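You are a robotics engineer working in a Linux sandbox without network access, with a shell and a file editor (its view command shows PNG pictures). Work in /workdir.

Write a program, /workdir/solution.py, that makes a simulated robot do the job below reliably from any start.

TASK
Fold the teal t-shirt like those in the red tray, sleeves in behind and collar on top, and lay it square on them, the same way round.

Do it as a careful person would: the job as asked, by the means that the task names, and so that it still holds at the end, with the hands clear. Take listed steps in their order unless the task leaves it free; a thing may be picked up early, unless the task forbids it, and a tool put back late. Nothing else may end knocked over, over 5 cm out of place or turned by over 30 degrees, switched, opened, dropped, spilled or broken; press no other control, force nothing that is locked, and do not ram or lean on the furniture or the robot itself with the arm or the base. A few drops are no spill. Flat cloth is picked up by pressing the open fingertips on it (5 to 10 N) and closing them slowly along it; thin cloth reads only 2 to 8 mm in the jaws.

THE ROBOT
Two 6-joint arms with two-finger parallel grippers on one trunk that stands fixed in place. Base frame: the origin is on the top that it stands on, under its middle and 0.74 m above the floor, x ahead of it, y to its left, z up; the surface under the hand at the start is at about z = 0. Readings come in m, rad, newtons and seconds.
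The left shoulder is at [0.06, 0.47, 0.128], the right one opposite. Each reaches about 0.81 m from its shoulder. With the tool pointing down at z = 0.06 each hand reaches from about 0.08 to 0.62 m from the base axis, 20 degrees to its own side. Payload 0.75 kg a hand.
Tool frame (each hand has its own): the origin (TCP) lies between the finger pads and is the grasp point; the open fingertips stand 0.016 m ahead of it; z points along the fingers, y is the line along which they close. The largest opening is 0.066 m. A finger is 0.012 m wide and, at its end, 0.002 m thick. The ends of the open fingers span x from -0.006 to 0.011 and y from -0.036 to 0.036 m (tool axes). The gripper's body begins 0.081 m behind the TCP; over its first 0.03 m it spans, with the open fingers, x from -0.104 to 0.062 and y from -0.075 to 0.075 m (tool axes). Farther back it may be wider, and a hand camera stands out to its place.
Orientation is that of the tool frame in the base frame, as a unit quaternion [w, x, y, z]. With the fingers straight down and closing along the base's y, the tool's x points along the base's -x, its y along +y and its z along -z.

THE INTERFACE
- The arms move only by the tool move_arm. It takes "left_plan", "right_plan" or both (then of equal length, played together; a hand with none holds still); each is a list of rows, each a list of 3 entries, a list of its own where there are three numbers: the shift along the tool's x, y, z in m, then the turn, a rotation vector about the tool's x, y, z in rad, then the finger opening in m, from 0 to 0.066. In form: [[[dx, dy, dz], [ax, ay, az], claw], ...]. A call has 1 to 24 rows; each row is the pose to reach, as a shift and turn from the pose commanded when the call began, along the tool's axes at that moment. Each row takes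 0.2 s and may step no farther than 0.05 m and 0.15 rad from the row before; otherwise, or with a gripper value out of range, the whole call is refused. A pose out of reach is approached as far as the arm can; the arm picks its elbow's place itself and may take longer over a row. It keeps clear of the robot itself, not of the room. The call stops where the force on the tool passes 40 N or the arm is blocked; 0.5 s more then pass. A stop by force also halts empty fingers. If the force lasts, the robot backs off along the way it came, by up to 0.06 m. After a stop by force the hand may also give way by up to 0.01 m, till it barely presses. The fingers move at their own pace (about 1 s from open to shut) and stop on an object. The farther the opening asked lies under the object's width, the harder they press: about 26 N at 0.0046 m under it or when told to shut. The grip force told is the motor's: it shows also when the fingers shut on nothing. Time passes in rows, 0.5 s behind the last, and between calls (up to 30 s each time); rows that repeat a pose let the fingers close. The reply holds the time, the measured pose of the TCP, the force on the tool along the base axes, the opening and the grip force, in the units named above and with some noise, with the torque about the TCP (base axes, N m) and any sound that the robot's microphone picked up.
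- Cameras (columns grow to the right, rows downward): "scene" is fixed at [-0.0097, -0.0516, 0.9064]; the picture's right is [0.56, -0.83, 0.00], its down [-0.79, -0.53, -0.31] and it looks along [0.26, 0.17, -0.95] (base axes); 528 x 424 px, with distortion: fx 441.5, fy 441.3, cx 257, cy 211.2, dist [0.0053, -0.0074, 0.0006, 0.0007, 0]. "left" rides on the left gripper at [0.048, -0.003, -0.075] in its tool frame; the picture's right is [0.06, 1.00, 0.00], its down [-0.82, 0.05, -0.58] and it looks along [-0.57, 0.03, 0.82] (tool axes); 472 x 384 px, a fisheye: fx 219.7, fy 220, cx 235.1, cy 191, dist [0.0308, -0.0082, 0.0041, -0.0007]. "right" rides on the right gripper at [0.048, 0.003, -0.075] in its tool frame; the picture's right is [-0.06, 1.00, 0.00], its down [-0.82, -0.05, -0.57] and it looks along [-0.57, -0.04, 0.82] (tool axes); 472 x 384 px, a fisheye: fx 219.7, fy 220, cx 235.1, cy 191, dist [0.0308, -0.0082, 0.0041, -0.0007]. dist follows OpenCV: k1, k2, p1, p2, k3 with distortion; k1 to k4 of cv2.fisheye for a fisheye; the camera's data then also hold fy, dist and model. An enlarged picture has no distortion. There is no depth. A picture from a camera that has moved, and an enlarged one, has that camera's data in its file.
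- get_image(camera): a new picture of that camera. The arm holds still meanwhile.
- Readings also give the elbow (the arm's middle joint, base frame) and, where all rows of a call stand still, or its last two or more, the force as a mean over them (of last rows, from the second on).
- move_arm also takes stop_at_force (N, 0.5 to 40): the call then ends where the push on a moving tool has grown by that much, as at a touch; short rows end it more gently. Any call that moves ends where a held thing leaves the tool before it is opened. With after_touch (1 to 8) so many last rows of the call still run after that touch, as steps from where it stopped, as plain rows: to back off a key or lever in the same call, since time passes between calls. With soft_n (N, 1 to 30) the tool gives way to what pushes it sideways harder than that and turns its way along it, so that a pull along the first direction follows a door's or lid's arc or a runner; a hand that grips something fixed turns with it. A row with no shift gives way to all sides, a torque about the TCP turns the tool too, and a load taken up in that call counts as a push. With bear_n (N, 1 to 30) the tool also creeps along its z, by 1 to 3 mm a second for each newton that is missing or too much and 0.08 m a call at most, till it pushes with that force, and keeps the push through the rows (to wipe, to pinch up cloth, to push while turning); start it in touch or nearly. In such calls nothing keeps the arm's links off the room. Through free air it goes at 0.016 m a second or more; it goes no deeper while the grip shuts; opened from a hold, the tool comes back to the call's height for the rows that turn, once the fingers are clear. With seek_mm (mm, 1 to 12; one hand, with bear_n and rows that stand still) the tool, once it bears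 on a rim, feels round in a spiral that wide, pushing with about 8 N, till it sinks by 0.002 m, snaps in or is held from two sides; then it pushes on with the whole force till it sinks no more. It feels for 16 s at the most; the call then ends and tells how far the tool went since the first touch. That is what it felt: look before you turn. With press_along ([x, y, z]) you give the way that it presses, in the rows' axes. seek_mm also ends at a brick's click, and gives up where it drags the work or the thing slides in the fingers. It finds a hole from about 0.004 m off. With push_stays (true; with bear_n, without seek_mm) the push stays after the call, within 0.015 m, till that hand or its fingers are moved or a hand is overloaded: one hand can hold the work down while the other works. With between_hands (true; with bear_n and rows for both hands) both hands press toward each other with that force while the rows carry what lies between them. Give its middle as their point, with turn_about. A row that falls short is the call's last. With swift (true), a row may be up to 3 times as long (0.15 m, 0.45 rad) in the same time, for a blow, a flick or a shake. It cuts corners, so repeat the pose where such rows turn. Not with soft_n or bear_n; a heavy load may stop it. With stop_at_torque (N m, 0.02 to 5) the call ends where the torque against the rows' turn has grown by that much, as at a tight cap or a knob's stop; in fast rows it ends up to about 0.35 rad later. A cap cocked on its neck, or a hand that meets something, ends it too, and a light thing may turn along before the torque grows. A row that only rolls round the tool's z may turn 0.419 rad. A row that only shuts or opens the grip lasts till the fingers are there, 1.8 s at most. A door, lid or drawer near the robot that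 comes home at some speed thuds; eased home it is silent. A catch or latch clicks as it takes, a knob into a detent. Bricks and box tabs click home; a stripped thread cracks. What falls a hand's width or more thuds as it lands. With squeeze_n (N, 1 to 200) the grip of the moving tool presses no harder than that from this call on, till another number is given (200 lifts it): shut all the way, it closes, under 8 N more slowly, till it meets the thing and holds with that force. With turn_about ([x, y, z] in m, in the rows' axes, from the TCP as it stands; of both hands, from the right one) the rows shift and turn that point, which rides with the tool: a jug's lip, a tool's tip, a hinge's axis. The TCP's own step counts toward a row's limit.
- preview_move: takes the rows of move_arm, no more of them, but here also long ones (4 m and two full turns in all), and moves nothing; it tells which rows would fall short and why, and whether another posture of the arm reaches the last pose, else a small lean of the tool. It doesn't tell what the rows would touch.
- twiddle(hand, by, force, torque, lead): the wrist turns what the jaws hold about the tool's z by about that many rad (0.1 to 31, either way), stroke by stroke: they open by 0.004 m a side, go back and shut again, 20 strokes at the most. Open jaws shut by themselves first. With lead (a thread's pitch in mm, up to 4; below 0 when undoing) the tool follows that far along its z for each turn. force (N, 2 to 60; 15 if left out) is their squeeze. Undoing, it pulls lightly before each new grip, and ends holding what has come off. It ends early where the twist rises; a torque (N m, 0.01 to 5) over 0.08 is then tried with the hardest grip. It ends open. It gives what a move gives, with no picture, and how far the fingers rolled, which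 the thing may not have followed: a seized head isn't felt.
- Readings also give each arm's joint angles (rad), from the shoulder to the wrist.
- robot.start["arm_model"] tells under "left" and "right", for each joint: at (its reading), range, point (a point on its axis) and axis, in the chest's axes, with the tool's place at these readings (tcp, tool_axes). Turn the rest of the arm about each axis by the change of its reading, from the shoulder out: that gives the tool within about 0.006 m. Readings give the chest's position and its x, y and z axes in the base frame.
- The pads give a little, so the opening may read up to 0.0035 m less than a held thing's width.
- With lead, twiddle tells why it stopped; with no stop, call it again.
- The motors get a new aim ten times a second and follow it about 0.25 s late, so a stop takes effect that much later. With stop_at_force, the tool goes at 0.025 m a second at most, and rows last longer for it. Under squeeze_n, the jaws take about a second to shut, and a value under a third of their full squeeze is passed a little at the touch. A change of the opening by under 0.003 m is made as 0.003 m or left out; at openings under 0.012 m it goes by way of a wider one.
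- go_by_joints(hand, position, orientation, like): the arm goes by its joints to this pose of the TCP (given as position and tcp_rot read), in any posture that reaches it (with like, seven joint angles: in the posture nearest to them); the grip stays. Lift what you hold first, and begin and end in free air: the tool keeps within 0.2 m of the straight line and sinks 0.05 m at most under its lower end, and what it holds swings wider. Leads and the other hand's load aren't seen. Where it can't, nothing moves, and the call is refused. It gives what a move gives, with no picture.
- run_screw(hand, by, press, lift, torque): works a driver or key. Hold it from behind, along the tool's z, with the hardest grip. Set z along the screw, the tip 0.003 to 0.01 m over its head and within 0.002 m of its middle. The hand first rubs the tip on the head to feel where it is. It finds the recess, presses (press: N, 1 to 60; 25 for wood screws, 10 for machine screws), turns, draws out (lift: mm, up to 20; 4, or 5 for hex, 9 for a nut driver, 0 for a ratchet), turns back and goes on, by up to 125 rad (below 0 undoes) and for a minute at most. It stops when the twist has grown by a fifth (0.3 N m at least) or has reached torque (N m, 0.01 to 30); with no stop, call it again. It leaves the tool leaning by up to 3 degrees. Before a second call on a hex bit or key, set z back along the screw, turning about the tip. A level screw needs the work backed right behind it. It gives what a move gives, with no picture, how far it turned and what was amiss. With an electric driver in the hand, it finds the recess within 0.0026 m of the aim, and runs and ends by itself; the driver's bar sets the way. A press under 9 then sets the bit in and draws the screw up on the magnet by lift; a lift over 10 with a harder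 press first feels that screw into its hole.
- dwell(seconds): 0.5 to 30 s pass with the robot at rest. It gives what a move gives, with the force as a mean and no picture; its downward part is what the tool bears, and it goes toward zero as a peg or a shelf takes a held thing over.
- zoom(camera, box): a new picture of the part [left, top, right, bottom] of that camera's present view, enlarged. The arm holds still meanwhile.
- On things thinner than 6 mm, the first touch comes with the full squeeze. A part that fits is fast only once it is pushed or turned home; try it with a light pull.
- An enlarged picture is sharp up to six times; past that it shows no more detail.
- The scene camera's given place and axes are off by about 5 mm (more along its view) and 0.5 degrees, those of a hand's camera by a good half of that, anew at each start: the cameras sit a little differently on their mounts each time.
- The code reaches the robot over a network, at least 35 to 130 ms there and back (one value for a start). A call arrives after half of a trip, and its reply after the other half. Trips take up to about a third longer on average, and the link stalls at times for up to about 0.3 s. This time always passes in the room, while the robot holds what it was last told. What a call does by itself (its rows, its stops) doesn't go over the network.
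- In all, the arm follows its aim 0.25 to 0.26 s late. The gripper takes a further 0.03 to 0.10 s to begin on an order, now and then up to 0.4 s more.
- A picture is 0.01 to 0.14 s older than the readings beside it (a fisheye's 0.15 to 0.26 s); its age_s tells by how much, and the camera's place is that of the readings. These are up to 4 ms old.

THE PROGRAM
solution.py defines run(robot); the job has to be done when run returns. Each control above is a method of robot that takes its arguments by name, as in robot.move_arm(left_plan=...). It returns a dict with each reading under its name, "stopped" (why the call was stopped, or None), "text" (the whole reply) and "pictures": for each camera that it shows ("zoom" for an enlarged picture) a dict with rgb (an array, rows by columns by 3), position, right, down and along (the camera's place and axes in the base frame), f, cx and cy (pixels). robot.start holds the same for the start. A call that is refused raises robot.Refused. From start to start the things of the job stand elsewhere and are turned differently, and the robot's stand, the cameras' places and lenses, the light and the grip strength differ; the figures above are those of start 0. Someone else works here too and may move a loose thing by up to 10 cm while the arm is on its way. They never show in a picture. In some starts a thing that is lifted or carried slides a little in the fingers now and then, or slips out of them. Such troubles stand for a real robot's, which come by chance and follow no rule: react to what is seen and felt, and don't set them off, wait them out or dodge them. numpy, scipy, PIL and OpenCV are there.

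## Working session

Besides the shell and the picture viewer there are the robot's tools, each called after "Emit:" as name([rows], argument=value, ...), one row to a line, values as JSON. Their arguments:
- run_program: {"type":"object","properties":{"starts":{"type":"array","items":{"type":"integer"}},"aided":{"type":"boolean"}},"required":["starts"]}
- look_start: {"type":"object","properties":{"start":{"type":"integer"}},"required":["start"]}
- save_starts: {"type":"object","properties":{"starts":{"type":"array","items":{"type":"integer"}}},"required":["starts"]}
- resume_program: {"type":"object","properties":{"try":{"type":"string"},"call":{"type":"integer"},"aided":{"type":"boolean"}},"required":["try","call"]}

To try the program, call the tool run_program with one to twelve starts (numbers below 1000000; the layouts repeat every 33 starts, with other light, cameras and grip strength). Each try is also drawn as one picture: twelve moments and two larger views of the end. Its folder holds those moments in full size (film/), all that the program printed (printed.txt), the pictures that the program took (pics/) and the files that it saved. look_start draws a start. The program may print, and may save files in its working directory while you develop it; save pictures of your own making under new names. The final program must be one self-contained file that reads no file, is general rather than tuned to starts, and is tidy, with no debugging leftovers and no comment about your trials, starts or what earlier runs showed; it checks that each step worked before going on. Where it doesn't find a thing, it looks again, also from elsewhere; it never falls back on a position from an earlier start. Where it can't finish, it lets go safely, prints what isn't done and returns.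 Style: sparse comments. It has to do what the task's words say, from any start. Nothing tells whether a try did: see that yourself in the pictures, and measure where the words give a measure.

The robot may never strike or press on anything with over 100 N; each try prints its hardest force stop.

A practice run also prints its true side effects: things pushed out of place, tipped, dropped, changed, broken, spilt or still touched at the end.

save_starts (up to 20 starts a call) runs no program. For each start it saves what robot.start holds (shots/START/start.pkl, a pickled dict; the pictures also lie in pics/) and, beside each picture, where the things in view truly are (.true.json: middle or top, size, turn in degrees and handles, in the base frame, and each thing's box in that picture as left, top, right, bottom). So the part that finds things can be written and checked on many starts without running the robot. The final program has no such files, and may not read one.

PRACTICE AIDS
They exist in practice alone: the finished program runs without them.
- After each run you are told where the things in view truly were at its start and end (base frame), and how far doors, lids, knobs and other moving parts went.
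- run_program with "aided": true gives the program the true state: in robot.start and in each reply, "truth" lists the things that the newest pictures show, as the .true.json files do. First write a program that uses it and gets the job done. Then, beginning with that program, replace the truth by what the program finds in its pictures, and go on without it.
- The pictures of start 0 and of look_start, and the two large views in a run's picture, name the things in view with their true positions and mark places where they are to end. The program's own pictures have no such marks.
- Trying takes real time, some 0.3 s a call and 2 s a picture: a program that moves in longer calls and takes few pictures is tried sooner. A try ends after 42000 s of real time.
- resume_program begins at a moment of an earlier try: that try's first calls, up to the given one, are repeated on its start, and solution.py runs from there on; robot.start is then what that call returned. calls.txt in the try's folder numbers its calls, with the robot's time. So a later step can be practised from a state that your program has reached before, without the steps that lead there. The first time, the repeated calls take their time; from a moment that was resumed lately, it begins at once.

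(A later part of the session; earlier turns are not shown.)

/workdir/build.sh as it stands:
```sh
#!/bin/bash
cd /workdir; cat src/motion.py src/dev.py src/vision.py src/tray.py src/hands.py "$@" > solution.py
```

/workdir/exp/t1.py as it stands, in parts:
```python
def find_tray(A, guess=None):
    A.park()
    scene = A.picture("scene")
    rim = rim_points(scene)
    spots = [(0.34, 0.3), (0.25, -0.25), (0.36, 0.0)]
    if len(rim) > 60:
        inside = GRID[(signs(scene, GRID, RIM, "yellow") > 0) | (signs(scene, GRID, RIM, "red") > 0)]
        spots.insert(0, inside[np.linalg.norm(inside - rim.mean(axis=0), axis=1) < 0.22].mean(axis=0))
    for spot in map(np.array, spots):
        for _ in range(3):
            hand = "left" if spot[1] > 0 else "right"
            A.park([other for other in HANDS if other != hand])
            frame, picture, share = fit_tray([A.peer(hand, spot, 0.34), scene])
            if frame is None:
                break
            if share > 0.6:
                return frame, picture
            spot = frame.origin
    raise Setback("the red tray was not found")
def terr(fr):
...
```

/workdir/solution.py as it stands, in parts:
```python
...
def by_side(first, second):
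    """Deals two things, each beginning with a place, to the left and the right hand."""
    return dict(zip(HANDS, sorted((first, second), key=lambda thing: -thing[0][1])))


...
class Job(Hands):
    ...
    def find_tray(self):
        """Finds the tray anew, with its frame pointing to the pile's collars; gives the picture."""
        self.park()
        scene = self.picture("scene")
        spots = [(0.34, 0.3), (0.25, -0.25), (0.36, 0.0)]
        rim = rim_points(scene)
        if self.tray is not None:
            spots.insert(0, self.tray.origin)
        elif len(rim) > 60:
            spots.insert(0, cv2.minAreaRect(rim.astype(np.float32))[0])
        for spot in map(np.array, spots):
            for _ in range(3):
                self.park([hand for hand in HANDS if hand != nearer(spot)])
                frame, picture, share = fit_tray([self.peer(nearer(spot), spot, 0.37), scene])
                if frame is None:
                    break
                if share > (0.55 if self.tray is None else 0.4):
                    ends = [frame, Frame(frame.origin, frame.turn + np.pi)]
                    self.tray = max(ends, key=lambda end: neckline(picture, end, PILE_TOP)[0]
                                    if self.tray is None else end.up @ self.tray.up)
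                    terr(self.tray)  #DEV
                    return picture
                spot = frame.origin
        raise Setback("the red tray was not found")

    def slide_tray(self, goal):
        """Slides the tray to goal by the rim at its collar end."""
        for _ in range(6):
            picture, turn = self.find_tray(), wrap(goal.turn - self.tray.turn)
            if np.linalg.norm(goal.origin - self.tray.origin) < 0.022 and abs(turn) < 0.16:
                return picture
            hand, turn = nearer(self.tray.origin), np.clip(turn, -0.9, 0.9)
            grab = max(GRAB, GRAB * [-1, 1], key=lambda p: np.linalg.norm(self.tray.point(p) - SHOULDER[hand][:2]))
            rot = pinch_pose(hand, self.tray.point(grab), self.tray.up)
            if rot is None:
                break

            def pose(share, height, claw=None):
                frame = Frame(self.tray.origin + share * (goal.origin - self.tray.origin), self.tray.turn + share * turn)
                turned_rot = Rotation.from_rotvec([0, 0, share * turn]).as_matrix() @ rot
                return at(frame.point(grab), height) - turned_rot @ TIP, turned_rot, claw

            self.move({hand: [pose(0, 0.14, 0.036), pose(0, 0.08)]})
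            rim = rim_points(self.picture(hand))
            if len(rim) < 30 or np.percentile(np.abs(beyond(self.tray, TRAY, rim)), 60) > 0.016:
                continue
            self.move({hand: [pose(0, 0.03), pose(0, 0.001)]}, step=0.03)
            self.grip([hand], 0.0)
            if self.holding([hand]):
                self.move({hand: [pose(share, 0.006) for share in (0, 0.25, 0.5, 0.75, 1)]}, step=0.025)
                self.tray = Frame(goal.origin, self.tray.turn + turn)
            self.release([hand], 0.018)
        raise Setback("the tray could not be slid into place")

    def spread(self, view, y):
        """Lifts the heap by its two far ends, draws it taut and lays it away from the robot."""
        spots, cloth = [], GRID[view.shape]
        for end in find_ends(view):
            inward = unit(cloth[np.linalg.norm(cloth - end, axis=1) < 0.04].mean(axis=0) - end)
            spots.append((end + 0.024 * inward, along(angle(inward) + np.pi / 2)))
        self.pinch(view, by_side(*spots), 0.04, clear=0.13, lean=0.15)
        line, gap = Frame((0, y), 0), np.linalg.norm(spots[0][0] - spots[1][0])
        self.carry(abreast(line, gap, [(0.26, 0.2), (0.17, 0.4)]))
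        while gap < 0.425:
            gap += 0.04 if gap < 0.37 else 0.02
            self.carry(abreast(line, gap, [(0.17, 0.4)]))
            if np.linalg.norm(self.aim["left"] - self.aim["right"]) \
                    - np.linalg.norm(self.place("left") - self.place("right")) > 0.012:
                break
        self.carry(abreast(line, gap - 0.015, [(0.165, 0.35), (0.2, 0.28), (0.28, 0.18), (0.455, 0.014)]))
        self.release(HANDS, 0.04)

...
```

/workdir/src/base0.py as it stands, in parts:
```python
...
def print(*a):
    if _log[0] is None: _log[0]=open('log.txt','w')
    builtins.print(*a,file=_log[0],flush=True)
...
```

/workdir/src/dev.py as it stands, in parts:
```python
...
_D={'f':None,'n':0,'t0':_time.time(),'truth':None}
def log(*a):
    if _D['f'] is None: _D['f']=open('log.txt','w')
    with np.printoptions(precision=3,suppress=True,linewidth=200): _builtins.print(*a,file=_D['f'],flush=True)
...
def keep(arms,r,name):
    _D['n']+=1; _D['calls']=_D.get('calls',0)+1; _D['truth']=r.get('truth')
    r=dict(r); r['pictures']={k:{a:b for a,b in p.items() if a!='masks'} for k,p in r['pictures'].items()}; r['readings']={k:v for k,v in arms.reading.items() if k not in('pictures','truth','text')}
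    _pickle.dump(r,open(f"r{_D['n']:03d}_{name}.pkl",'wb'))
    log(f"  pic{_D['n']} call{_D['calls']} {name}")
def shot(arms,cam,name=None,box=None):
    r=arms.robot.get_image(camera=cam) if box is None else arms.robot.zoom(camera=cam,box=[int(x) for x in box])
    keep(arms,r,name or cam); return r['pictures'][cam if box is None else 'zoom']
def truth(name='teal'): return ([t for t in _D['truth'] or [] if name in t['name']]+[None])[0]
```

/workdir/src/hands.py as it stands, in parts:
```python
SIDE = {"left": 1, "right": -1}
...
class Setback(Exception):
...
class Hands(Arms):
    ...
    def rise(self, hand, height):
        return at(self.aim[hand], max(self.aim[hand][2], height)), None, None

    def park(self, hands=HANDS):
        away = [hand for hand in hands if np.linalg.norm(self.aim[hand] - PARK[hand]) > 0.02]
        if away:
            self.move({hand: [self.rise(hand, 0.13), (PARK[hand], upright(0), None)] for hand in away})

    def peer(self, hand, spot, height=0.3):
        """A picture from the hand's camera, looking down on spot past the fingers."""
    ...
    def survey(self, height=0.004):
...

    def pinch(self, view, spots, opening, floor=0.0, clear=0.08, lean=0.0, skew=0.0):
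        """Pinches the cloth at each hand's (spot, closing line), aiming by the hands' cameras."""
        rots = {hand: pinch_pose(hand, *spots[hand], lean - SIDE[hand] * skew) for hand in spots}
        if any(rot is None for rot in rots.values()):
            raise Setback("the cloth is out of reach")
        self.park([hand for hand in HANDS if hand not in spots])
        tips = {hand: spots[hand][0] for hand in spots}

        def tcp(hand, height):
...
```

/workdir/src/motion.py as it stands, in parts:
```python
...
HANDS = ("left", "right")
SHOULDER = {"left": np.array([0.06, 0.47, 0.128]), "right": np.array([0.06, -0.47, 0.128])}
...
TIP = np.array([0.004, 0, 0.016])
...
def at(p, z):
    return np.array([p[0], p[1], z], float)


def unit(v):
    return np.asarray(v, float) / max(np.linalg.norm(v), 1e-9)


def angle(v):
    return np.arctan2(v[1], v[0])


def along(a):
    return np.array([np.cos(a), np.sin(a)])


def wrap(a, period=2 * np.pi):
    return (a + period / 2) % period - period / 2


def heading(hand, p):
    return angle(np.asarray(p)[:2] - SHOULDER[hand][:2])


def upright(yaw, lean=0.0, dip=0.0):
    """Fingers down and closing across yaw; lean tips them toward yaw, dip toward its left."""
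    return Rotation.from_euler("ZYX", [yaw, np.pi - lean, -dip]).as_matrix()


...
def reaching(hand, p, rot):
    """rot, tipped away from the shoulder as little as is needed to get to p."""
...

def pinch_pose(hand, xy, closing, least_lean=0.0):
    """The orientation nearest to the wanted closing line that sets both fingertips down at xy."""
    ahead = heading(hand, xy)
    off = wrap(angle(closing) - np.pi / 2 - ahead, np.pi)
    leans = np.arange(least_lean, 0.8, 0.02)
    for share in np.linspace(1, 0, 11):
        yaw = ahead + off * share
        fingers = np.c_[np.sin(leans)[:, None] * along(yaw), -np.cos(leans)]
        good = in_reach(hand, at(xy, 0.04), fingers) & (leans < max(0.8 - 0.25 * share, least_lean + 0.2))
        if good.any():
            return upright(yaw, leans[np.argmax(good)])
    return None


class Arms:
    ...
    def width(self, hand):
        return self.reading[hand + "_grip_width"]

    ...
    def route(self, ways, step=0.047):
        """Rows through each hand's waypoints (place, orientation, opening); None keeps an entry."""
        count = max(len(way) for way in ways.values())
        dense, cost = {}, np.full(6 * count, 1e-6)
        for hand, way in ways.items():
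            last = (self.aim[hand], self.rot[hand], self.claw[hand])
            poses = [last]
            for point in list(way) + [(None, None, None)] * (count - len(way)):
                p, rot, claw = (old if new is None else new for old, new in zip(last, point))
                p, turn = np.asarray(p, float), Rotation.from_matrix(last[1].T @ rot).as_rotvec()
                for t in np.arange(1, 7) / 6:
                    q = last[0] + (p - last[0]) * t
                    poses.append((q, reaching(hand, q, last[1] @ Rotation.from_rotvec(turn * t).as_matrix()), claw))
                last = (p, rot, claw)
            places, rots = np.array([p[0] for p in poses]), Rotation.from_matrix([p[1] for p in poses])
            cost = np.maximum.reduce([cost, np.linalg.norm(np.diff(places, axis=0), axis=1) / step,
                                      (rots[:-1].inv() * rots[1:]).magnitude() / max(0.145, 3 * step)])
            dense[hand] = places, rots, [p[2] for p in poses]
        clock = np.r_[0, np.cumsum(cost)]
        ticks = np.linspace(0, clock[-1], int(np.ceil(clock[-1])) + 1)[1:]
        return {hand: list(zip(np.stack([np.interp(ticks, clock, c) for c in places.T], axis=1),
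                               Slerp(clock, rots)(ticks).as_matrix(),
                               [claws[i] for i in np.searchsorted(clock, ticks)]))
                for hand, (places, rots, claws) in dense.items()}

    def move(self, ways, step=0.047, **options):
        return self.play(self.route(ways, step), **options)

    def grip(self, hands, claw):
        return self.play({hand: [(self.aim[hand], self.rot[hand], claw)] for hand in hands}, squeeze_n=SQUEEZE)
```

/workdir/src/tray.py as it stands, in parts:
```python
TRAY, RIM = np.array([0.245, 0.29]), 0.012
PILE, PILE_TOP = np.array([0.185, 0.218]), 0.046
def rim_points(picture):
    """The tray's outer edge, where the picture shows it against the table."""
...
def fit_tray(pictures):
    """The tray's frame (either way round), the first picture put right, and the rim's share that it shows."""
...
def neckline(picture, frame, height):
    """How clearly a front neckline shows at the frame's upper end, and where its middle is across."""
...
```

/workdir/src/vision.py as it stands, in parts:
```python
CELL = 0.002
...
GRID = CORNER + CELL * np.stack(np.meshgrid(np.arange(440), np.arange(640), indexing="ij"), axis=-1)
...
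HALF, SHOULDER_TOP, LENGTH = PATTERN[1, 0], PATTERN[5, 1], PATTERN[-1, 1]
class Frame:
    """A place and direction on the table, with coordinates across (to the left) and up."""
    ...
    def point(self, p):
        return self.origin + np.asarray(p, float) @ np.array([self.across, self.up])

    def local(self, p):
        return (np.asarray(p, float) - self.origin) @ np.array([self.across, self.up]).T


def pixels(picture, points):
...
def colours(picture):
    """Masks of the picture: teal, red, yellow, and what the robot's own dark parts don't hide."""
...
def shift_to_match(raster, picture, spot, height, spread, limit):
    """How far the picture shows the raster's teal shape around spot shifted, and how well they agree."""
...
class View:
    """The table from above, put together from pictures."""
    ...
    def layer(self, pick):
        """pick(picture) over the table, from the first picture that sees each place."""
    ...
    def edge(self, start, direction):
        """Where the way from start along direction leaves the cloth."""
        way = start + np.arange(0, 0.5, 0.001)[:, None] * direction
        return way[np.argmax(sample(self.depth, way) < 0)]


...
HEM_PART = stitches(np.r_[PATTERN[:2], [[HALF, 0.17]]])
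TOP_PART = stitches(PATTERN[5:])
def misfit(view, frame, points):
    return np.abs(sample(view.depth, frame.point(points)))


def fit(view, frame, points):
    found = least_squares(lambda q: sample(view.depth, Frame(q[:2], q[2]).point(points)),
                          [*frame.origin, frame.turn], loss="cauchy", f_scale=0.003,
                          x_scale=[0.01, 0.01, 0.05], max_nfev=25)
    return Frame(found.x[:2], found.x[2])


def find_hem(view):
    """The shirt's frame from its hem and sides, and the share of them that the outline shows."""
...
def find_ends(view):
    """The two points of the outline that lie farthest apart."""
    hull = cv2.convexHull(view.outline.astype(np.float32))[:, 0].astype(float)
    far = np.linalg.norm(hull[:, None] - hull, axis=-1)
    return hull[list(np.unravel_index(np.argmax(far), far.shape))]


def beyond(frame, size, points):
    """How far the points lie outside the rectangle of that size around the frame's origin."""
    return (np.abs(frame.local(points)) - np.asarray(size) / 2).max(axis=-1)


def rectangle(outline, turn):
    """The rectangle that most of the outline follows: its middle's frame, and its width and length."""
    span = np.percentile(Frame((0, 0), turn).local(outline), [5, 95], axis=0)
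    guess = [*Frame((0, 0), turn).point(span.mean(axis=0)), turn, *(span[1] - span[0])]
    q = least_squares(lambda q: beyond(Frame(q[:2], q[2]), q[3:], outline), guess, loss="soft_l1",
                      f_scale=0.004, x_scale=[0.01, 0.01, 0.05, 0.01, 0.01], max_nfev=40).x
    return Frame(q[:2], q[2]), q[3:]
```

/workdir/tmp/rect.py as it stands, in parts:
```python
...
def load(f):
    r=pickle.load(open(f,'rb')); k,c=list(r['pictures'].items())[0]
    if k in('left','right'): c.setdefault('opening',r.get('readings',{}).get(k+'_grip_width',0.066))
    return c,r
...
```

View /workdir/tmp/v.png

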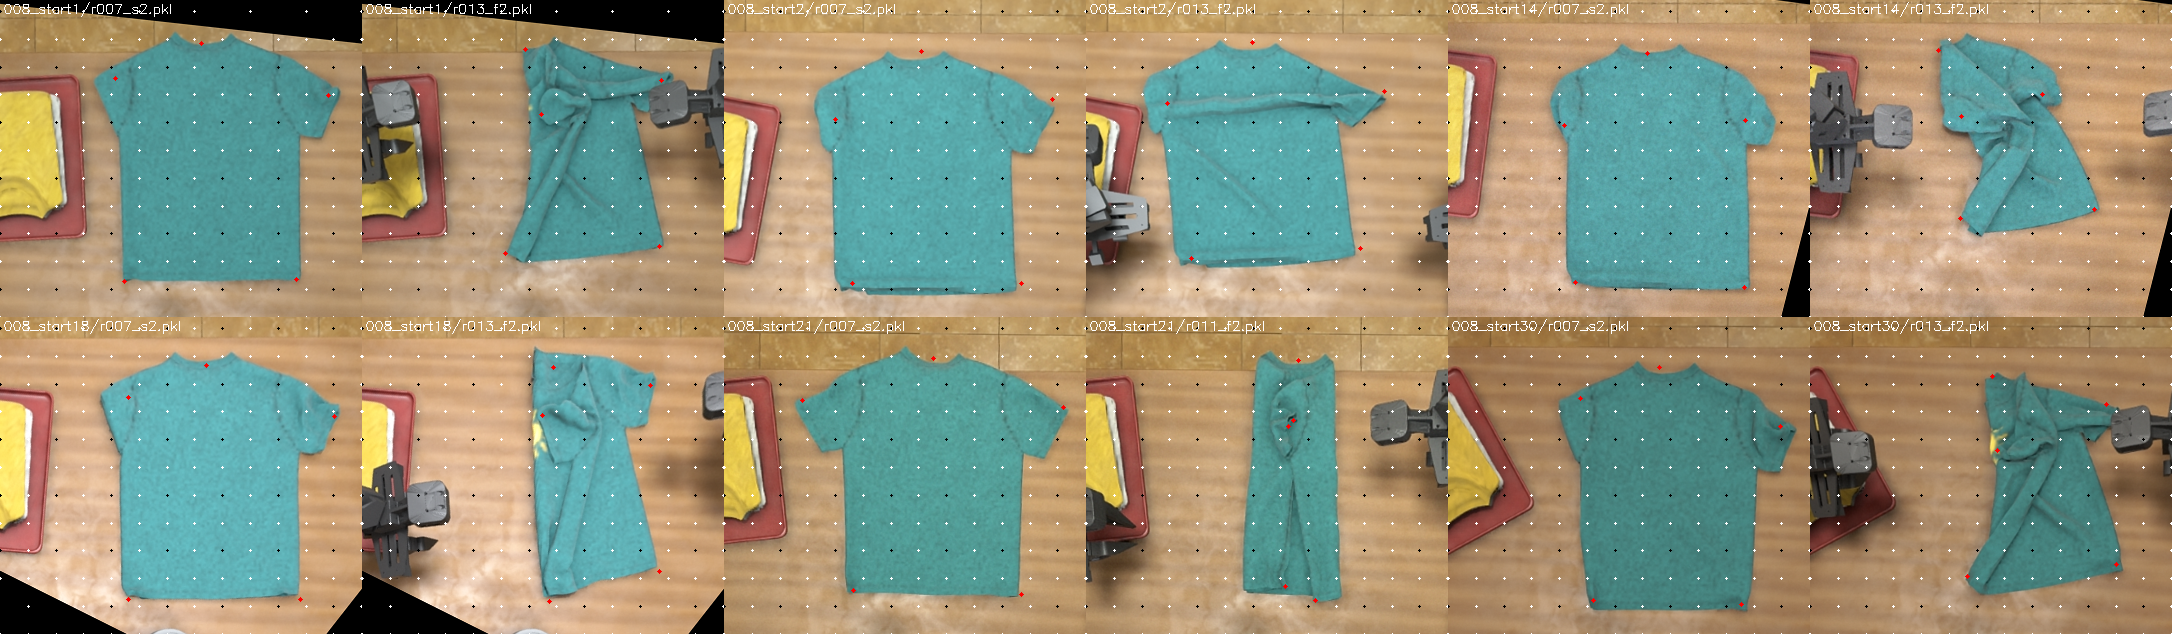

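```bash
cd /workdir && python3 - <<'E'
import pickle,json,numpy as np
s=pickle.load(open('shots/0/start.pkl','rb'))
m=s['arm_model']['right']
print([ (j['range']) for j in (m['joints'] if 'joints' in m else m)])
out=[]
for n in range(33):
    T=json.load(open(f'shots/{n}/pics/000_scene.true.json'))['things']
    t=[t for t in T if 'yellow' in t['name']][0]; a=np.radians(t['yaw']); c=t['centre']
    room=abs(c[1])-abs(.1225*np.sin(a))-abs(.145*np.cos(a))
    h=T[0]['centre']; oc=np.array(T[0]['own_corners']); d=oc[2]-oc[3]
    out.append(f"{n}: tray({c[0]:.2f},{c[1]:.2f},{t['yaw']:.0f}) room {room:.2f} heap({h[0]:.3f},{h[1]:.2f}) ax{np.degrees(np.arctan2(d[1],d[0])):.0f}")
print('\n'.join(out))
E
grep -n -B1 -A14 'TRAY err' runs/013_start28/log.txt | sed -n 18,62p | cut -c1-170
```

```text
107-  tray [0.428 0.369] 155.8 [-0.675  0.164  0.169 -0.139 -0.865 -0.049 -0.516  0.454  0.182  0.14   0.866  0.302] [427, 384] 0.87
108:  TRAY err [ 1.961 -3.02 ] -0.2 [0.426, 0.372, 0.007] 66.0
109-  mv78 t=109.6 w=2014 n=12  | l [0.334, 0.502, 0.099] e[1, -2, 3] r1 F[0, 0, 3] g35.6/0
110-  pic36 call79 left
111-  mv80 t=111.0 w=2019 n=3  | l [0.336, 0.502, 0.02] e[3, -1, 3] r1 F[0, 2, 6] g35.5/0
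112-  mv81 t=117.1 w=2045 n=1  | l [0.336, 0.501, 0.02] e[3, -2, 2] r1 F[-3, 0, 13] g25.6/16
113-  mv82 t=120.2 w=2059 n=12  | l [0.178, 0.262, 0.022] e[0, 3, 0] r1 F[-2, 4, -1] g4.3/16
114-  mv83 t=121.2 w=2062 n=1  | l [0.177, 0.261, 0.022] e[-1, 2, 0] r0 F[-1, 2, 0] g18.2/0
115-  mv84 t=124.5 w=2071 n=14  | l [0.246, 0.48, 0.197] e[-4, 0, -3] r1 F[-2, 0, -3] g18.2/0
116-  pic37 call85 scene
117-  mv86 t=126.9 w=2079 n=8  | l [0.29, 0.211, 0.369] e[-1, 3, -1] r0 F[-2, 3, -4] g66.1/0
118-  pic38 call87 left
119-  tray [0.329 0.234] 6.7 [-0.345  0.523  0.091 -0.2    0.147 -0.222  0.265  0.214 -0.113  0.2   -0.146  0.139] [408, 495] 0.83
120:  TRAY err [4.955 0.669] -0.3 [0.324, 0.233, 0.007] 97.0
121-  mv88 t=129.3 w=2085 n=7  | l [0.199, 0.134, 0.101] e[1, 0, 5] r1 F[0, -1, 2] g36.2/0
122-  pic39 call89 left
123-  mv90 t=130.7 w=2091 n=3  | l [0.198, 0.131, 0.022] e[0, -2, 5] r1 F[0, -2, 3] g35.8/0
124-  mv91 t=133.4 w=2103 n=1  | l [0.198, 0.132, 0.021] e[0, -1, 4] r1 F[0, -2, 5] g4.0/16
125-  mv92 t=134.6 w=2110 n=3  | l [0.18, 0.096, 0.021] e[2, 5, -1] r2 F[-2, 6, -3] g4.0/16
126-  mv93 t=135.6 w=2114 n=1  | l [0.179, 0.095, 0.022] e[1, 4, -1] r0 F[0, 2, 1] g18.0/0
127-  mv94 t=139.0 w=2123 n=14  | l [0.247, 0.478, 0.196] e[-3, -2, -4] r0 F[-2, 0, -3] g18.0/0
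128-  pic40 call95 scene
129-  mv96 t=141.4 w=2130 n=8  | l [0.289, 0.21, 0.37] e[-2, 3, 0] r0 F[-3, 4, -4] g66.1/0
130-  pic41 call97 left
131-  tray [0.317 0.198] 5.3 [-0.189  0.534  0.096 -0.058 -0.119  0.018  0.434  0.273 -0.014  0.058  0.119  0.322] [439, 493] 0.9
132:  TRAY err [2.573 4.304] -0.7 [0.314, 0.194, 0.007] 96.0
133-  mv98 t=143.8 w=2137 n=7  | l [0.184, 0.101, 0.102] e[1, 0, 6] r1 F[0, -1, 2] g36.0/0
134-  pic42 call99 left
135-  mv100 t=145.2 w=2142 n=3  | l [0.184, 0.099, 0.023] e[1, -3, 6] r1 F[0, -2, 4] g35.8/0
136-  mv101 t=147.9 w=2154 n=1  | l [0.183, 0.099, 0.021] e[0, -3, 4] r2 F[-1, -2, 6] g4.0/16
137-  mv102 t=148.7 w=2158 n=1  | l [0.182, 0.096, 0.021] e[4, 5, -1] r2 F[-2, 5, -2] g4.0/16
138-  mv103 t=149.6 w=2161 n=1  | l [0.18, 0.094, 0.023] e[2, 2, 1] r0 F[-2, 4, 0] g18.0/0
139-  mv104 t=153.0 w=2170 n=14  | l [0.246, 0.478, 0.197] e[-4, -2, -3] r0 F[-2, 0, -3] g18.0/0
140-  pic43 call105 scene
141-  mv106 t=155.4 w=2177 n=8  | l [0.29, 0.211, 0.37] e[-1, 3, 0] r0 F[-2, 2, -5] g66.1/0
142-  pic44 call107 left
143-  tray [0.32  0.194] 5.7 [-0.274  0.472  0.103 -0.216 -0.051 -0.098  0.278  0.172 -0.082  0.217  0.051  0.301] [427, 498] 0.87
144:  TRAY err [4.706 2.146] -0.3 [0.315, 0.192, 0.007] 96.0
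145-  mv108 t=157.8 w=2185 n=7  | l [0.251, 0.48, 0.201] e[1, 0, 1] r1 F[4, 0, 2] g66.1/0
146-  pic45 call109 scene
147-LOOK bundle 0.0422 1 {'top_z': 0.049, 'own_corners': [[0.522, -0.163, 0.009], [0.513, -0.04, 0.034], [0.412, -0.062, 0.01], [0.405, -0.126, 0.018]], 'lies_open': 0.3,
148-  pic46 call110 Vbundle
149-bundle [ 0.42  -0.089] -1.0090574410808029 0.20669754670310495 0.20181597007717333
150-  mv110 t=161.1 w=2195 n=13  | l [0.337, 0.001, 0.062] e[-1, 4, 0] r0 F[-2, 4, 1] g40.0/0 | r [0.326, -0.171, 0.067] e[1, 0, 5] r1 F[1, 0, 2] g40.1/0
151-  pic47 call111 leftTraceback (most recent call last):
  File "<stdin>", line 4, in <module>
TypeError: string indices must be integers, not 'str'
```

```bash
cd /workdir && python3 - <<'E'
import pickle,json,numpy as np
s=pickle.load(open('shots/0/start.pkl','rb'))
m=s['arm_model']['right']
print({k:(v if k in('range',) else '') for k,v in m.items()} if 'range' in m else {k:(v.get('range') if isinstance(v,dict) else '') for k,v in m.items()})
out=[]
for n in range(33):
    T=json.load(open(f'shots/{n}/pics/000_scene.true.json'))['things']
    t=[t for t in T if 'yellow' in t['name']][0]; a=np.radians(t['yaw']); c=t['centre']
    room=abs(c[1])-abs(.1225*np.sin(a))-abs(.145*np.cos(a))
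    h=T[0]['centre']; oc=np.array(T[0]['own_corners']); d=oc[2]-oc[3]
    out.append(f"{n}: tray({c[0]:.2f},{c[1]:.2f},{t['yaw']:.0f}) room {room:.2f} heap({h[0]:.3f},{h[1]:.2f}) ax{np.degrees(np.arctan2(d[1],d[0])):.0f}")
print('\n'.join(out))
E
```

```text
{'at': '', 'range': [[-3.05433, 3.05433], [-1.81514, 1.22173], [0.0, 0.0], [0.03491, 3.10669], [-3.05433, 3.05433], [-1.8326, 2.19911], [-3.05433, 3.05433]], 'point': '', 'axis': '', 'slides': '', 'tcp': '', 'tool_axes': ''}
0: tray(0.16,-0.24,-97) room 0.10 heap(0.205,0.04) ax-59
1: tray(0.33,0.28,94) room 0.15 heap(0.224,-0.03) ax109
2: tray(0.31,0.34,81) room 0.19 heap(0.281,-0.07) ax115
3: tray(0.35,0.29,109) room 0.13 heap(0.356,-0.09) ax123
4: tray(0.39,0.22,94) room 0.09 heap(0.323,-0.08) ax139
5: tray(0.36,0.27,97) room 0.13 heap(0.417,-0.05) ax128
6: tray(0.36,0.33,106) room 0.17 heap(0.416,0.08) ax119
7: tray(0.19,-0.22,-77) room 0.07 heap(0.220,0.07) ax-83
8: tray(0.41,0.31,93) room 0.18 heap(0.415,0.01) ax144
9: tray(0.35,0.31,94) room 0.18 heap(0.257,-0.01) ax122
10: tray(0.42,0.27,85) room 0.13 heap(0.356,-0.06) ax129
11: tray(0.34,0.27,87) room 0.14 heap(0.376,-0.08) ax110
12: tray(0.41,0.23,95) room 0.10 heap(0.357,-0.09) ax142
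13: tray(0.42,0.28,76) room 0.13 heap(0.326,-0.06) ax106
14: tray(0.38,0.36,84) room 0.22 heap(0.303,0.01) ax126
15: tray(0.18,-0.22,-78) room 0.07 heap(0.225,0.06) ax-67
16: tray(0.39,0.20,89) room 0.08 heap(0.374,-0.12) ax128
17: tray(0.32,0.30,87) room 0.17 heap(0.306,-0.06) ax144
18: tray(0.34,0.34,86) room 0.20 heap(0.285,0.04) ax127
19: tray(0.36,0.29,102) room 0.14 heap(0.293,-0.12) ax126
20: tray(0.41,0.30,117) room 0.12 heap(0.332,-0.04) ax121
21: tray(0.35,0.32,98) room 0.18 heap(0.220,-0.04) ax128
22: tray(0.36,0.24,102) room 0.09 heap(0.366,-0.10) ax132
23: tray(0.34,0.39,110) room 0.23 heap(0.351,0.03) ax104
24: tray(0.35,0.23,69) room 0.07 heap(0.298,-0.09) ax111
25: tray(0.41,0.25,86) room 0.12 heap(0.323,-0.05) ax118
26: tray(0.31,0.33,119) room 0.15 heap(0.283,-0.01) ax108
27: tray(0.28,0.25,95) room 0.12 heap(0.320,-0.02) ax99
28: tray(0.42,0.38,67) room 0.21 heap(0.324,0.05) ax138
29: tray(0.38,0.36,98) room 0.22 heap(0.348,-0.02) ax144
30: tray(0.35,0.33,120) room 0.15 heap(0.269,0.01) ax109
31: tray(0.41,0.33,104) room 0.18 heap(0.434,-0.06) ax123
32: tray(0.32,0.29,75) room 0.13 heap(0.290,0.01) ax118
```

```bash
cd /workdir && mkdir -p old && cp -r src old/src013 && python3 - <<'E'
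import re
m=open('src/motion.py').read()
m=m.replace('''def upright(yaw, lean=0.0, dip=0.0):
    """Fingers down and closing across yaw; lean tips them toward yaw, dip toward its left."""
    return Rotation.from_euler("ZYX", [yaw, np.pi - lean, -dip]).as_matrix()
''','''def spin(axis):
    return Rotation.from_rotvec(axis).as_matrix()


def upright(yaw, lean=0.0):
    """Fingers down and closing across yaw; lean tips them toward yaw."""
    return Rotation.from_euler("ZY", [yaw, np.pi - lean]).as_matrix()


def stiffness(hand, p):
    """Newtons that the arm presses down with at p for each metre that it is held back."""
    return np.clip(150 / np.sum((p[:2] - SHOULDER[hand][:2]) ** 2), 800, 3000)
''')
m=m.replace('def pinch_pose(hand, xy, closing, least_lean=0.0):','def pinch_pose(hand, xy, closing, least_lean=0.0, tilt=(0, 0, 0)):')
m=m.replace("fingers = np.c_[np.sin(leans)[:, None] * along(yaw), -np.cos(leans)]","fingers = np.c_[np.sin(leans)[:, None] * along(yaw), -np.cos(leans)] @ spin(tilt).T")
m=m.replace("return upright(yaw, leans[np.argmax(good)])","return spin(tilt) @ upright(yaw, leans[np.argmax(good)])")
m=m.replace("last[1] @ Rotation.from_rotvec(turn * t).as_matrix()","last[1] @ spin(turn * t)")
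open('src/motion.py','w').write(m)
h=open('src/hands.py').read()
a=h.index('    def pinch('); 
h=h[:a]+'''    def pinch(self, view, spots, opening, floor=0.0, clear=0.08, lean=0.0, skew=0.0, tilt=(0, 0, 0)):
        """Pinches the cloth at each hand's (spot, closing line); gives how far from the spots the tips got."""
        rots = {hand: pinch_pose(hand, *spots[hand], lean - SIDE[hand] * skew, tilt) for hand in spots}
        if any(rot is None for rot in rots.values()):
            raise Setback("the cloth is out of reach")
        self.park([hand for hand in HANDS if hand not in spots])
        tips = {hand: spots[hand][0] for hand in spots}

        def tcp(hand, height):
            return at(tips[hand], floor + height) - rots[hand] @ TIP

        def press(hands):
            give = {hand: min(0.008, 10 / stiffness(hand, tips[hand])) for hand in hands}
            self.move({hand: [(tcp(hand, 0.012), None, None), (tcp(hand, 0.003 - give[hand]), None, None)]
                       for hand in hands}, step=0.015)
            excess = {hand: self.place(hand)[2] - self.aim[hand][2] - give[hand] for hand in hands}
            amiss = [hand for hand in hands if not -0.0015 < excess[hand] < 8 / stiffness(hand, tips[hand])]
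            if amiss:
                self.move({hand: [(self.aim[hand] + [0, 0, excess[hand] - 0.001], None, None)] for hand in amiss})
            self.grip(hands, 0.0)

        self.move({hand: [self.rise(hand, floor + clear + 0.02), (tcp(hand, clear), rots[hand], opening),
                          (tcp(hand, 0.022 + 2 * (view.height - floor)), None, None)] for hand in spots})
        for hand in spots:
            shift, agreement = shift_to_match(view.sign, self.picture(hand), tips[hand], view.height, 0.022, 0.036)
            log('  aim', hand, tips[hand], shift, round(float(agreement), 2))  #DEV
            if agreement < 0.55:
                raise Setback("the cloth is not where it was seen")
            # The soft joints trail sideways as they did on the way, and give outward under the press.
            out, lag = along(heading(hand, tips[hand])), (self.place(hand) - self.aim[hand])[:2]
            tips[hand] = tips[hand] + shift - 0.6 * (lag - out * (lag @ out)) - 0.004 * out
        press(spots)
        empty = [hand for hand in spots if not self.holding([hand])]
        if empty:
            self.move({hand: [(tcp(hand, 0.02), rots[hand], None)] for hand in empty})
            self.grip(empty, min(opening + 0.016, 0.066))
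            press(empty)
        for hand in spots: shot(self, hand, 'shut')  #DEV
        if not self.holding(spots):
            raise Setback("the fingers shut on nothing")
        return {hand: self.place(hand)[:2] + (rots[hand] @ TIP)[:2] - spots[hand][0] for hand in spots}

    def holding(self, hands):
        return all(self.width(hand) > 0.0008 and self.reading[hand + "_grip_force"] > 4 for hand in hands)

    def tip(self, hand):
        return self.aim[hand] + self.rot[hand] @ TIP

    def carry(self, ways, step=0.047):
        """Moves the fingertips through (place, orientation) with the cloth in them."""
        rows = {}
        for hand, way in ways.items():
            rot, rows[hand] = self.rot[hand], []
            for place, turn in way:
                rot = rot if turn is None else turn
                rows[hand].append((place - reaching(hand, place - rot @ TIP, rot) @ TIP, rot, None))
        if not self.move(rows, step) or not self.holding(ways):
            raise Setback("the cloth slipped")

    def grasp_line(self):
        """The direction in which the two hands' line faces, and each hand's yaw against it."""
        facing = angle(self.tip("left") - self.tip("right")) - np.pi / 2
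        return wrap(facing), {hand: angle(self.rot[hand][:, 1]) - np.pi / 2 - facing for hand in HANDS}

    def tow(self, gap, yaws, way, lean=0.0, step=0.047):
        """Carries the cloth with the hands a gap apart through (middle, height, facing, tilt)."""
        ways = {hand: [] for hand in HANDS}
        for hand in HANDS:
            ahead = heading(hand, self.aim[hand])
            yaw = ahead + wrap(self.grasp_line()[0] + yaws[hand] - ahead) - self.grasp_line()[0]
            for middle, height, facing, tilt in way:
                across = along(facing + np.pi / 2)
                place = middle + SIDE[hand] * gap / 2 * across
                ahead = heading(hand, place)
                rot = upright(np.clip(facing + yaw, ahead - 2.3, ahead + 2.3), lean)
                ways[hand].append((at(place, height), spin(tilt * at(across, 0)) @ rot))
        self.carry(ways, step)

    def release(self, hands, opening=0.024):
        """Opens the fingers and draws them out of the cloth."""
        self.grip(hands, opening)
        self.move({hand: [(self.aim[hand] - 0.04 * self.rot[hand][:, 2], None, None)] for hand in hands}, step=0.025)
'''
open('src/hands.py','w').write(h)
E
cat > src/job.py <<'E'


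FOLD, HEM_FOLD = 0.09, 0.087
BITE, JAWS = 0.024, 0.032
GRAB = np.array([0.08, 0.142])


def by_side(first, second, leftward=(0, 1)):
    """Deals two things, each beginning with a place, to the left and the right hand."""
    return dict(zip(HANDS, sorted((first, second), key=lambda thing: -thing[0] @ leftward)))


def nearer(p):
    return "left" if p[1] > 0 else "right"


def arc(start, end, rise, low):
    return [(at(start + (end - start) * (1 - np.cos(t)) / 2, low * t / np.pi + rise * np.sin(t)), None)
            for t in np.linspace(0, np.pi, 9)[1:]]


def over(frame, *way):
    """A way for both hands along the frame's middle line, from (up, height) or (up, height, tilt)."""
    return [(frame.point((0, up)), height, wrap(frame.turn, np.pi), sum(tilt)) for up, height, *tilt in way]


def side_edge(view, frame, side, up):
    return side * frame.local(view.edge(frame.point((0, up)), side * frame.across))[0]


def hem_edge(view, frame, across):
    return frame.local(view.edge(frame.point((across, 0.05)), -frame.up))[1]


class Job(Hands):
    tray = home = None

    def find_tray(self):
        """Finds the tray anew, with its frame pointing to the pile's collars; gives the picture."""
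        self.park()
        scene = self.picture("scene")
        spots = [(0.34, 0.3), (0.25, -0.25), (0.36, 0.0)]
        rim = rim_points(scene)
        if self.tray is not None:
            spots.insert(0, self.tray.origin)
        elif len(rim) > 60:
            spots.insert(0, cv2.minAreaRect(rim.astype(np.float32))[0])
        for spot in map(np.array, spots):
            for _ in range(2):
                self.park([hand for hand in HANDS if hand != nearer(spot)])
                frame, picture, share = fit_tray([self.peer(nearer(spot), spot, 0.35), scene])
                if frame is None:
                    break
                expected = self.tray is not None and np.linalg.norm(frame.origin - self.tray.origin) < 0.06 \
                    and abs(wrap(frame.turn - self.tray.turn, np.pi)) < 0.4
                if share > (0.25 if expected else 0.5):
                    ends = [frame, Frame(frame.origin, frame.turn + np.pi)]
                    self.tray = max(ends, key=lambda end: neckline(picture, end, PILE_TOP)[0]
                                    if self.tray is None else end.up @ self.tray.up)
                    terr(self.tray)  #DEV
                    return picture
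                spot = frame.origin
        raise Setback("the red tray was not found")

    def slide_tray(self, goal, slack=0.025):
        """Slides the tray to goal by the rim at its collar end."""
        for _ in range(9):
            picture, turn = self.find_tray(), wrap(goal.turn - self.tray.turn)
            if np.linalg.norm(goal.origin - self.tray.origin) < slack and abs(turn) < 7 * slack:
                return picture
            hand, turn = nearer(self.tray.origin), np.clip(turn + np.clip(turn / 3, -0.08, 0.08), -1.15, 1.15)
            grab = max(GRAB, GRAB * [-1, 1], key=lambda p: np.linalg.norm(self.tray.point(p) - SHOULDER[hand][:2]))
            rot = pinch_pose(hand, self.tray.point(grab), self.tray.up)
            if rot is None:
                break

            def pose(share, height, claw=None):
                frame = Frame(self.tray.origin + share * (goal.origin - self.tray.origin), self.tray.turn + share * turn)
                turned_rot = spin([0, 0, share * turn]) @ rot
                return at(frame.point(grab), height) - turned_rot @ TIP, turned_rot, claw

            self.move({hand: [pose(0, 0.14, 0.032), pose(0, 0.09)]})
            rim = rim_points(self.picture(hand))
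            if len(rim) < 30 or np.percentile(np.abs(beyond(self.tray, TRAY, rim)), 60) > 0.016:
                continue
            if self.home is None:
                self.home = self.tray
            self.move({hand: [pose(0, 0.03), pose(0, 0.001)]}, step=0.03)
            self.move({hand: [(self.place(hand) + [0, 0, 0.001], None, None)]})
            self.grip([hand], 0.0)
            if self.holding([hand]):
                self.move({hand: [pose(share, 0.006) for share in (0, 0.25, 0.5, 0.75, 1)]}, step=0.025)
                self.tray = Frame(goal.origin, self.tray.turn + turn)
            self.release([hand], 0.018)
        raise Setback("the tray could not be slid into place")

    def spread(self, view, lay):
        """Lifts the heap by its two far ends, draws it taut and lays it away from the robot."""
        spots, cloth = [], GRID[view.shape]
        for end in find_ends(view):
            inward = unit(cloth[np.linalg.norm(cloth - end, axis=1) < 0.04].mean(axis=0) - end)
            spots.append((end + 0.024 * inward, along(angle(inward) + np.pi / 2)))
        self.pinch(view, by_side(*spots), 0.04, clear=0.13, lean=0.15)
        gap, yaws = np.linalg.norm(spots[0][0] - spots[1][0]), dict.fromkeys(HANDS, 0.0)
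        self.tow(gap, yaws, over(lay, (0.15, 0.2), (0.06, 0.4)))
        while gap < 0.425:
            gap += 0.04 if gap < 0.37 else 0.02
            self.tow(gap, yaws, over(lay, (0.06, 0.4)))
            if np.linalg.norm(self.aim["left"] - self.aim["right"]) \
                    - np.linalg.norm(self.place("left") - self.place("right")) > 0.019:
                break
        self.tow(gap - 0.015, yaws, over(lay, (0.055, 0.35), (0.09, 0.28), (0.17, 0.18), (0.345, 0.014)))
        self.release(HANDS, 0.04)

    def lay_by_hem(self, view, frame, way, leftward=(0, 1)):
        """Hangs the shirt by the corners of its hem and lays it down along the way."""
        outline, spots = frame.local(view.outline), []
        for side in (1, -1):
            corner = outline[np.argmax(outline @ [side, -1])]
            up = hem_edge(view, frame, corner[0] - side * 0.02) + 0.008
            across = side_edge(view, frame, side, up + 0.02) - (0.021 - JAWS / 2)
            spots.append((frame.point((side * across, up)), frame.across))
        self.pinch(view, by_side(*spots, leftward), JAWS)
        facing, yaws = self.grasp_line()
        self.tow(2 * HALF - 0.034, yaws, [(frame.point((0, 0.14)), 0.2, facing, 0)] + way)
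        self.release(HANDS)

    def flatten(self, lay, side):
        """Brings the shirt flat and face down with its hem at lay; gives the view and its frame."""
        leftward = (0, 1)
        for i in range(7):
            view = look(self, f's{i}', 0.004 if i else 0.008)
            frame, share = find_hem(view)
            log('hem', share)  #DEV
            if share < 0.7:
                self.spread(view, lay)
                continue
            whole = fit(view, frame, np.r_[HEM_PART, TOP_PART])
            flat = np.percentile(misfit(view, whole, TOP_PART), 70) < 0.012 and abs(wrap(whole.turn - lay.turn)) < 0.25
            sun = view.layer(lambda picture: colours(picture)["yellow"])[view.depth > 0.03].sum() * CELL ** 2
            log('flat', np.percentile(misfit(view, whole, TOP_PART), 70), 'sun', sun, whole.origin, whole.turn)  #DEV
            if flat and sun > 0.0004:
                self.lay_by_hem(view, frame, [(np.array([0.31, -side * y]), z, side * np.pi / 2, 0) for y, z in (
                    (0.05, 0.475), (0.19, 0.44), (0.19, 0.3), (0.11, 0.14), (0.02, 0.04), (-0.04, 0.008))])
                leftward = (side, 0)
            elif flat and np.linalg.norm(whole.origin - lay.origin) < 0.04:
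                return view, whole
            else:
                self.lay_by_hem(view, frame, over(lay, (0.3, 0.475), (0.44, 0.445), (0.4, 0.345), (0.24, 0.155),
                                                  (0.08, 0.035), (0.008, 0.008)), leftward)
                leftward = (0, 1)
        raise Setback("the shirt could not be laid flat")

    def fold_side(self, view, frame, side):
        """Turns one side over by its sleeve and its corner of the hem."""
        near, far = HANDS[::side]
        sleeve, corner = side_edge(view, frame, side, 0.29), side_edge(view, frame, side, 0.03) - 0.017
        low = hem_edge(view, frame, side * corner) + BITE - JAWS / 2
        spots = {near: (frame.point((side * (sleeve - BITE + JAWS / 2), 0.29)), frame.across),
                 far: (frame.point((side * corner, low)), frame.up)}
        ends = {near: frame.point((side * (2 * FOLD - sleeve + BITE + 0.012), 0.29)),
                far: frame.point((side * (2 * HEM_FOLD - corner + 0.012), low))}
        offsets = self.pinch(view, spots, JAWS)
        self.carry({hand: arc(self.tip(hand)[:2], ends[hand] + offsets[hand],
                              V['rise'] * np.linalg.norm(ends[hand] - spots[hand][0]), 0.014) for hand in HANDS}, step=0.035)
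        self.release(HANDS, 0.02)

    def fold_up(self, view, frame):
        """Lifts the hem, which draws the shirt nearer, and lays it on the shoulders."""
        strip = rectangle(view.outline, frame.turn)[0]
        strip = Frame(strip.point((0, strip.local(frame.origin)[1])), strip.turn)
        spots = []
        for side in (1, -1):
            across = side * (side_edge(view, strip, side, 0.035) - 0.024)
            spots.append((strip.point((across, hem_edge(view, strip, across) + BITE - JAWS / 2)), strip.up))
        gap = np.linalg.norm(spots[0][0] - spots[1][0])
        offsets = self.pinch(view, by_side(*spots), JAWS, lean=0.48, skew=np.clip(2 * strip.origin[1], -0.22, 0.22))
        self.carry({hand: [(at(self.tip(hand), 0.1), None), (at(self.tip(hand), V['lift']), None)] for hand in HANDS}, step=0.035)
        top = np.percentile(strip.local(View(self.picture("scene")).outline)[:, 1], 99)
        log('top', top, np.percentile(strip.local(view.outline)[:, 1], 99), 'gap', gap)  #DEV
        end = top - V['short']
        self.carry({hand: [(at(strip.point((SIDE[hand] * gap / 2, end - back)) + offsets[hand], z), None)
                           for back, z in ((0.19, 0.16), (0.1, 0.125), (0.03, 0.07), (0, 0.026))] for hand in HANDS}, step=0.04)
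        self.release(HANDS, 0.022)

    def lay_on_pile(self, view, frame):
        """Lifts the bundle by its open end, so that it turns over as it is drawn onto the pile."""
        bundle, (width, length) = rectangle(view.outline, frame.turn)
        log('bundle', bundle.origin, np.degrees(bundle.turn), width, length)  #DEV
        gap, lean = 0.13, 0.55
        if V['grasp'] == 'open':
            spots = [(view.edge(bundle.point((across, 0)), bundle.up) - 0.011 * bundle.up, bundle.up) for across in (gap / 2, -gap / 2)]
            self.pinch(view, by_side(*spots), 0.05, lean=lean, tilt=V['tilt'] * at(bundle.across, 0))
            lift = [(0.085, 0.06, V['tilt']), (0.02, 0.17, 0), (0, PILE_TOP + 0.24, 0)]
            way = [(-0.12, 0.24, 0), (-0.105, 0.175, -0.1), (-0.03, 0.125, -0.3), (0.04, 0.06, -0.45), (0.075, 0.02, -0.5)]
        else:
            spots = [(view.edge(bundle.point((across, 0)), -bundle.up) + 0.008 * bundle.up, bundle.up) for across in (gap / 2, -gap / 2)]
            self.pinch(view, by_side(*spots), 0.04, lean=lean)
            lift = [(-0.08, 0.06), (-0.01, 0.17), (0, PILE_TOP + 0.26)]
            way = [(0.15, 0.26, 0), (0.125, 0.19, 0), (0.03, 0.13, 0), (-0.045, 0.055, 0), (-0.075, 0.018, 0)]
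        gap = np.linalg.norm((self.place("left") + self.rot["left"] @ TIP - self.place("right") - self.rot["right"] @ TIP)[:2]) + 0.002
        yaws = {hand: -SIDE[hand] * np.pi / 2 for hand in HANDS}
        self.tow(gap, yaws, over(bundle, *lift), lean, step=0.04)
        shot(self, 'scene', 'air')  #DEV
        for hand in HANDS: shot(self, hand, 'hang')  #DEV
        self.tow(gap, yaws, over(self.tray, *[(up, PILE_TOP + z, tilt) for up, z, tilt in way]), lean, step=0.035)
        for hand in HANDS: shot(self, hand, 'laid')  #DEV
        self.release(HANDS, 0.03)

    def inspect(self, picture):
        view = View(picture, PILE_TOP + 0.012)
        shirt, size = rectangle(view.outline, self.tray.turn)
        log('INSPECT', self.tray.local(shirt.origin), np.degrees(wrap(shirt.turn - self.tray.turn)).round(1), size,
            beyond(self.tray, PILE, view.outline).max().round(3), neckline(picture, self.tray, PILE_TOP + 0.02), len(view.cut), truth())
        final(self)

    def work(self):
        self.find_tray()
        side = 1 if self.tray.origin[1] > 0 else -1
        lay = Frame((0.11, -side * 0.055), 0)
        room = (side * self.tray.point(TRAY / 2 * [[1, 1], [1, -1], [-1, 1], [-1, -1]])[:, 1]).min()
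        if room < 0.19 or self.tray.up[0] > -0.7:
            self.slide_tray(Frame((np.clip(self.tray.origin[0], 0.33, 0.38), side * 0.35), np.pi), 0.035)
        view, frame = self.flatten(lay, side)
        for s in (1, -1):
            self.fold_side(view, frame, s)
            view = look(self, f'f{s}', 0.006)
            log('  edges', s, np.array([side_edge(view, frame, s, up) for up in (0.025, 0.1, 0.2, 0.29, 0.37)]))
        self.fold_up(view, frame)
        look(self, 'folded', 0.012)
        self.slide_tray(Frame((0.32, side * 0.19), np.pi))
        self.lay_on_pile(look(self, 'bundle', 0.012), frame)
        self.inspect(self.find_tray())
        self.inspect(self.slide_tray(self.home))
E
cat > exp/common2.py <<'E'


V={}
def terr(fr):
    t=truth('tray')
    if t: log('  TRAY err',1000*(fr.origin-t['centre'][:2]),np.degrees(wrap(fr.turn-np.radians(t['yaw']+90))).round(1),t['centre'],t['yaw'])
def look(A,name,h=0.004):
    view=A.survey(h); log('LOOK',name,round(view.area,4),len(view.pictures),{k:v for k,v in (truth() or {}).items() if k in('own_corners','neck','top_z','lies_open')}); keep(A,{'pictures':{'scene':{k:v for k,v in view.pictures[0].items() if k!='masks'}},'truth':_D['truth']},'V'+name); _D['calls']-=1; return view
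def final(A):
    A.park(); c=shot(A,'scene','end'); u,v=pixels(c,np.array([at(A.tray.point(p),z) for p in TRAY/2*[[1,1],[1,-1],[-1,1],[-1,-1]] for z in(0,.07)]))
    box=[max(u.min()-12,0),max(v.min()-12,0),min(u.max()+12,527),min(v.max()+12,423)]
    if box[2]-box[0]>60 and box[3]-box[1]>60: shot(A,'scene','Zend',box)
def pick(T,table):
    return table[min(table,key=lambda k:np.hypot(k[0]-T[0]['centre'][0],k[1]-T[0]['centre'][1]))]
E
cat > exp/e8.py <<'E'
def run(robot):
    A=Job(robot); T=robot.start['truth']; _D['truth']=T
    V.update(zip(('rise','lift','short','grasp','tilt'),pick(T,{(.306,-.06):(.3,.2,.045,'open',.15),(.257,-.01):(.3,.2,.045,'open',0),(.323,-.08):(.36,.2,.045,'open',.3),(.348,-.02):(.3,.14,.06,'fold',0),(.269,.01):(.36,.17,.045,'open',.2),(.225,.06):(.3,.2,.045,'open',.15)}))); log(V)
    try: A.work()
    except Setback as e:
        log('SETBACK',e,A.reading['text']); print('setback',e); A.grip(HANDS,0.04); look(A,'fail')
    A.park()
E
./build.sh src/job.py exp/common2.py exp/e8.py && python3 tmp/fake.py 17 9 4 29 30 15; grep -hE 'SETBACK|INSPECT|hem|flat|top|bundle' /tmp/fk/{17,15}/log.txt | cut -c1-170
```

```text
setback the tray could not be slid into place
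17 ok 151 short: [] 0
setback the tray could not be slid into place
9 ok 151 short: [] 0
setback the tray could not be slid into place
4 ok 150 short: [] 0
setback the fingers shut on nothing
29 ok 28 short: [] 0
setback the tray could not be slid into place
30 ok 140 short: [] 0
setback the tray could not be slid into place
15 ok 155 short: [] 0
SETBACK the tray could not be slid into place time_s: 0.0
LOOK fail 0.0277 1 {'top_z': 0.111, 'own_corners': [[0.377, -0.02, 0.001], [0.314, -0.056, 0.001], [0.222, 0.015, 0.001], [0.387, -0.105, 0.001]], 'lies_open': 0.2, 'neck
SETBACK the tray could not be slid into place time_s: 0.0
LOOK fail 0.0275 1 {'top_z': 0.111, 'own_corners': [[0.146, 0.062, 0.001], [0.219, 0.06, 0.001], [0.261, -0.049, 0.001], [0.182, 0.14, 0.001]], 'lies_open': 0.21, 'neck':
```

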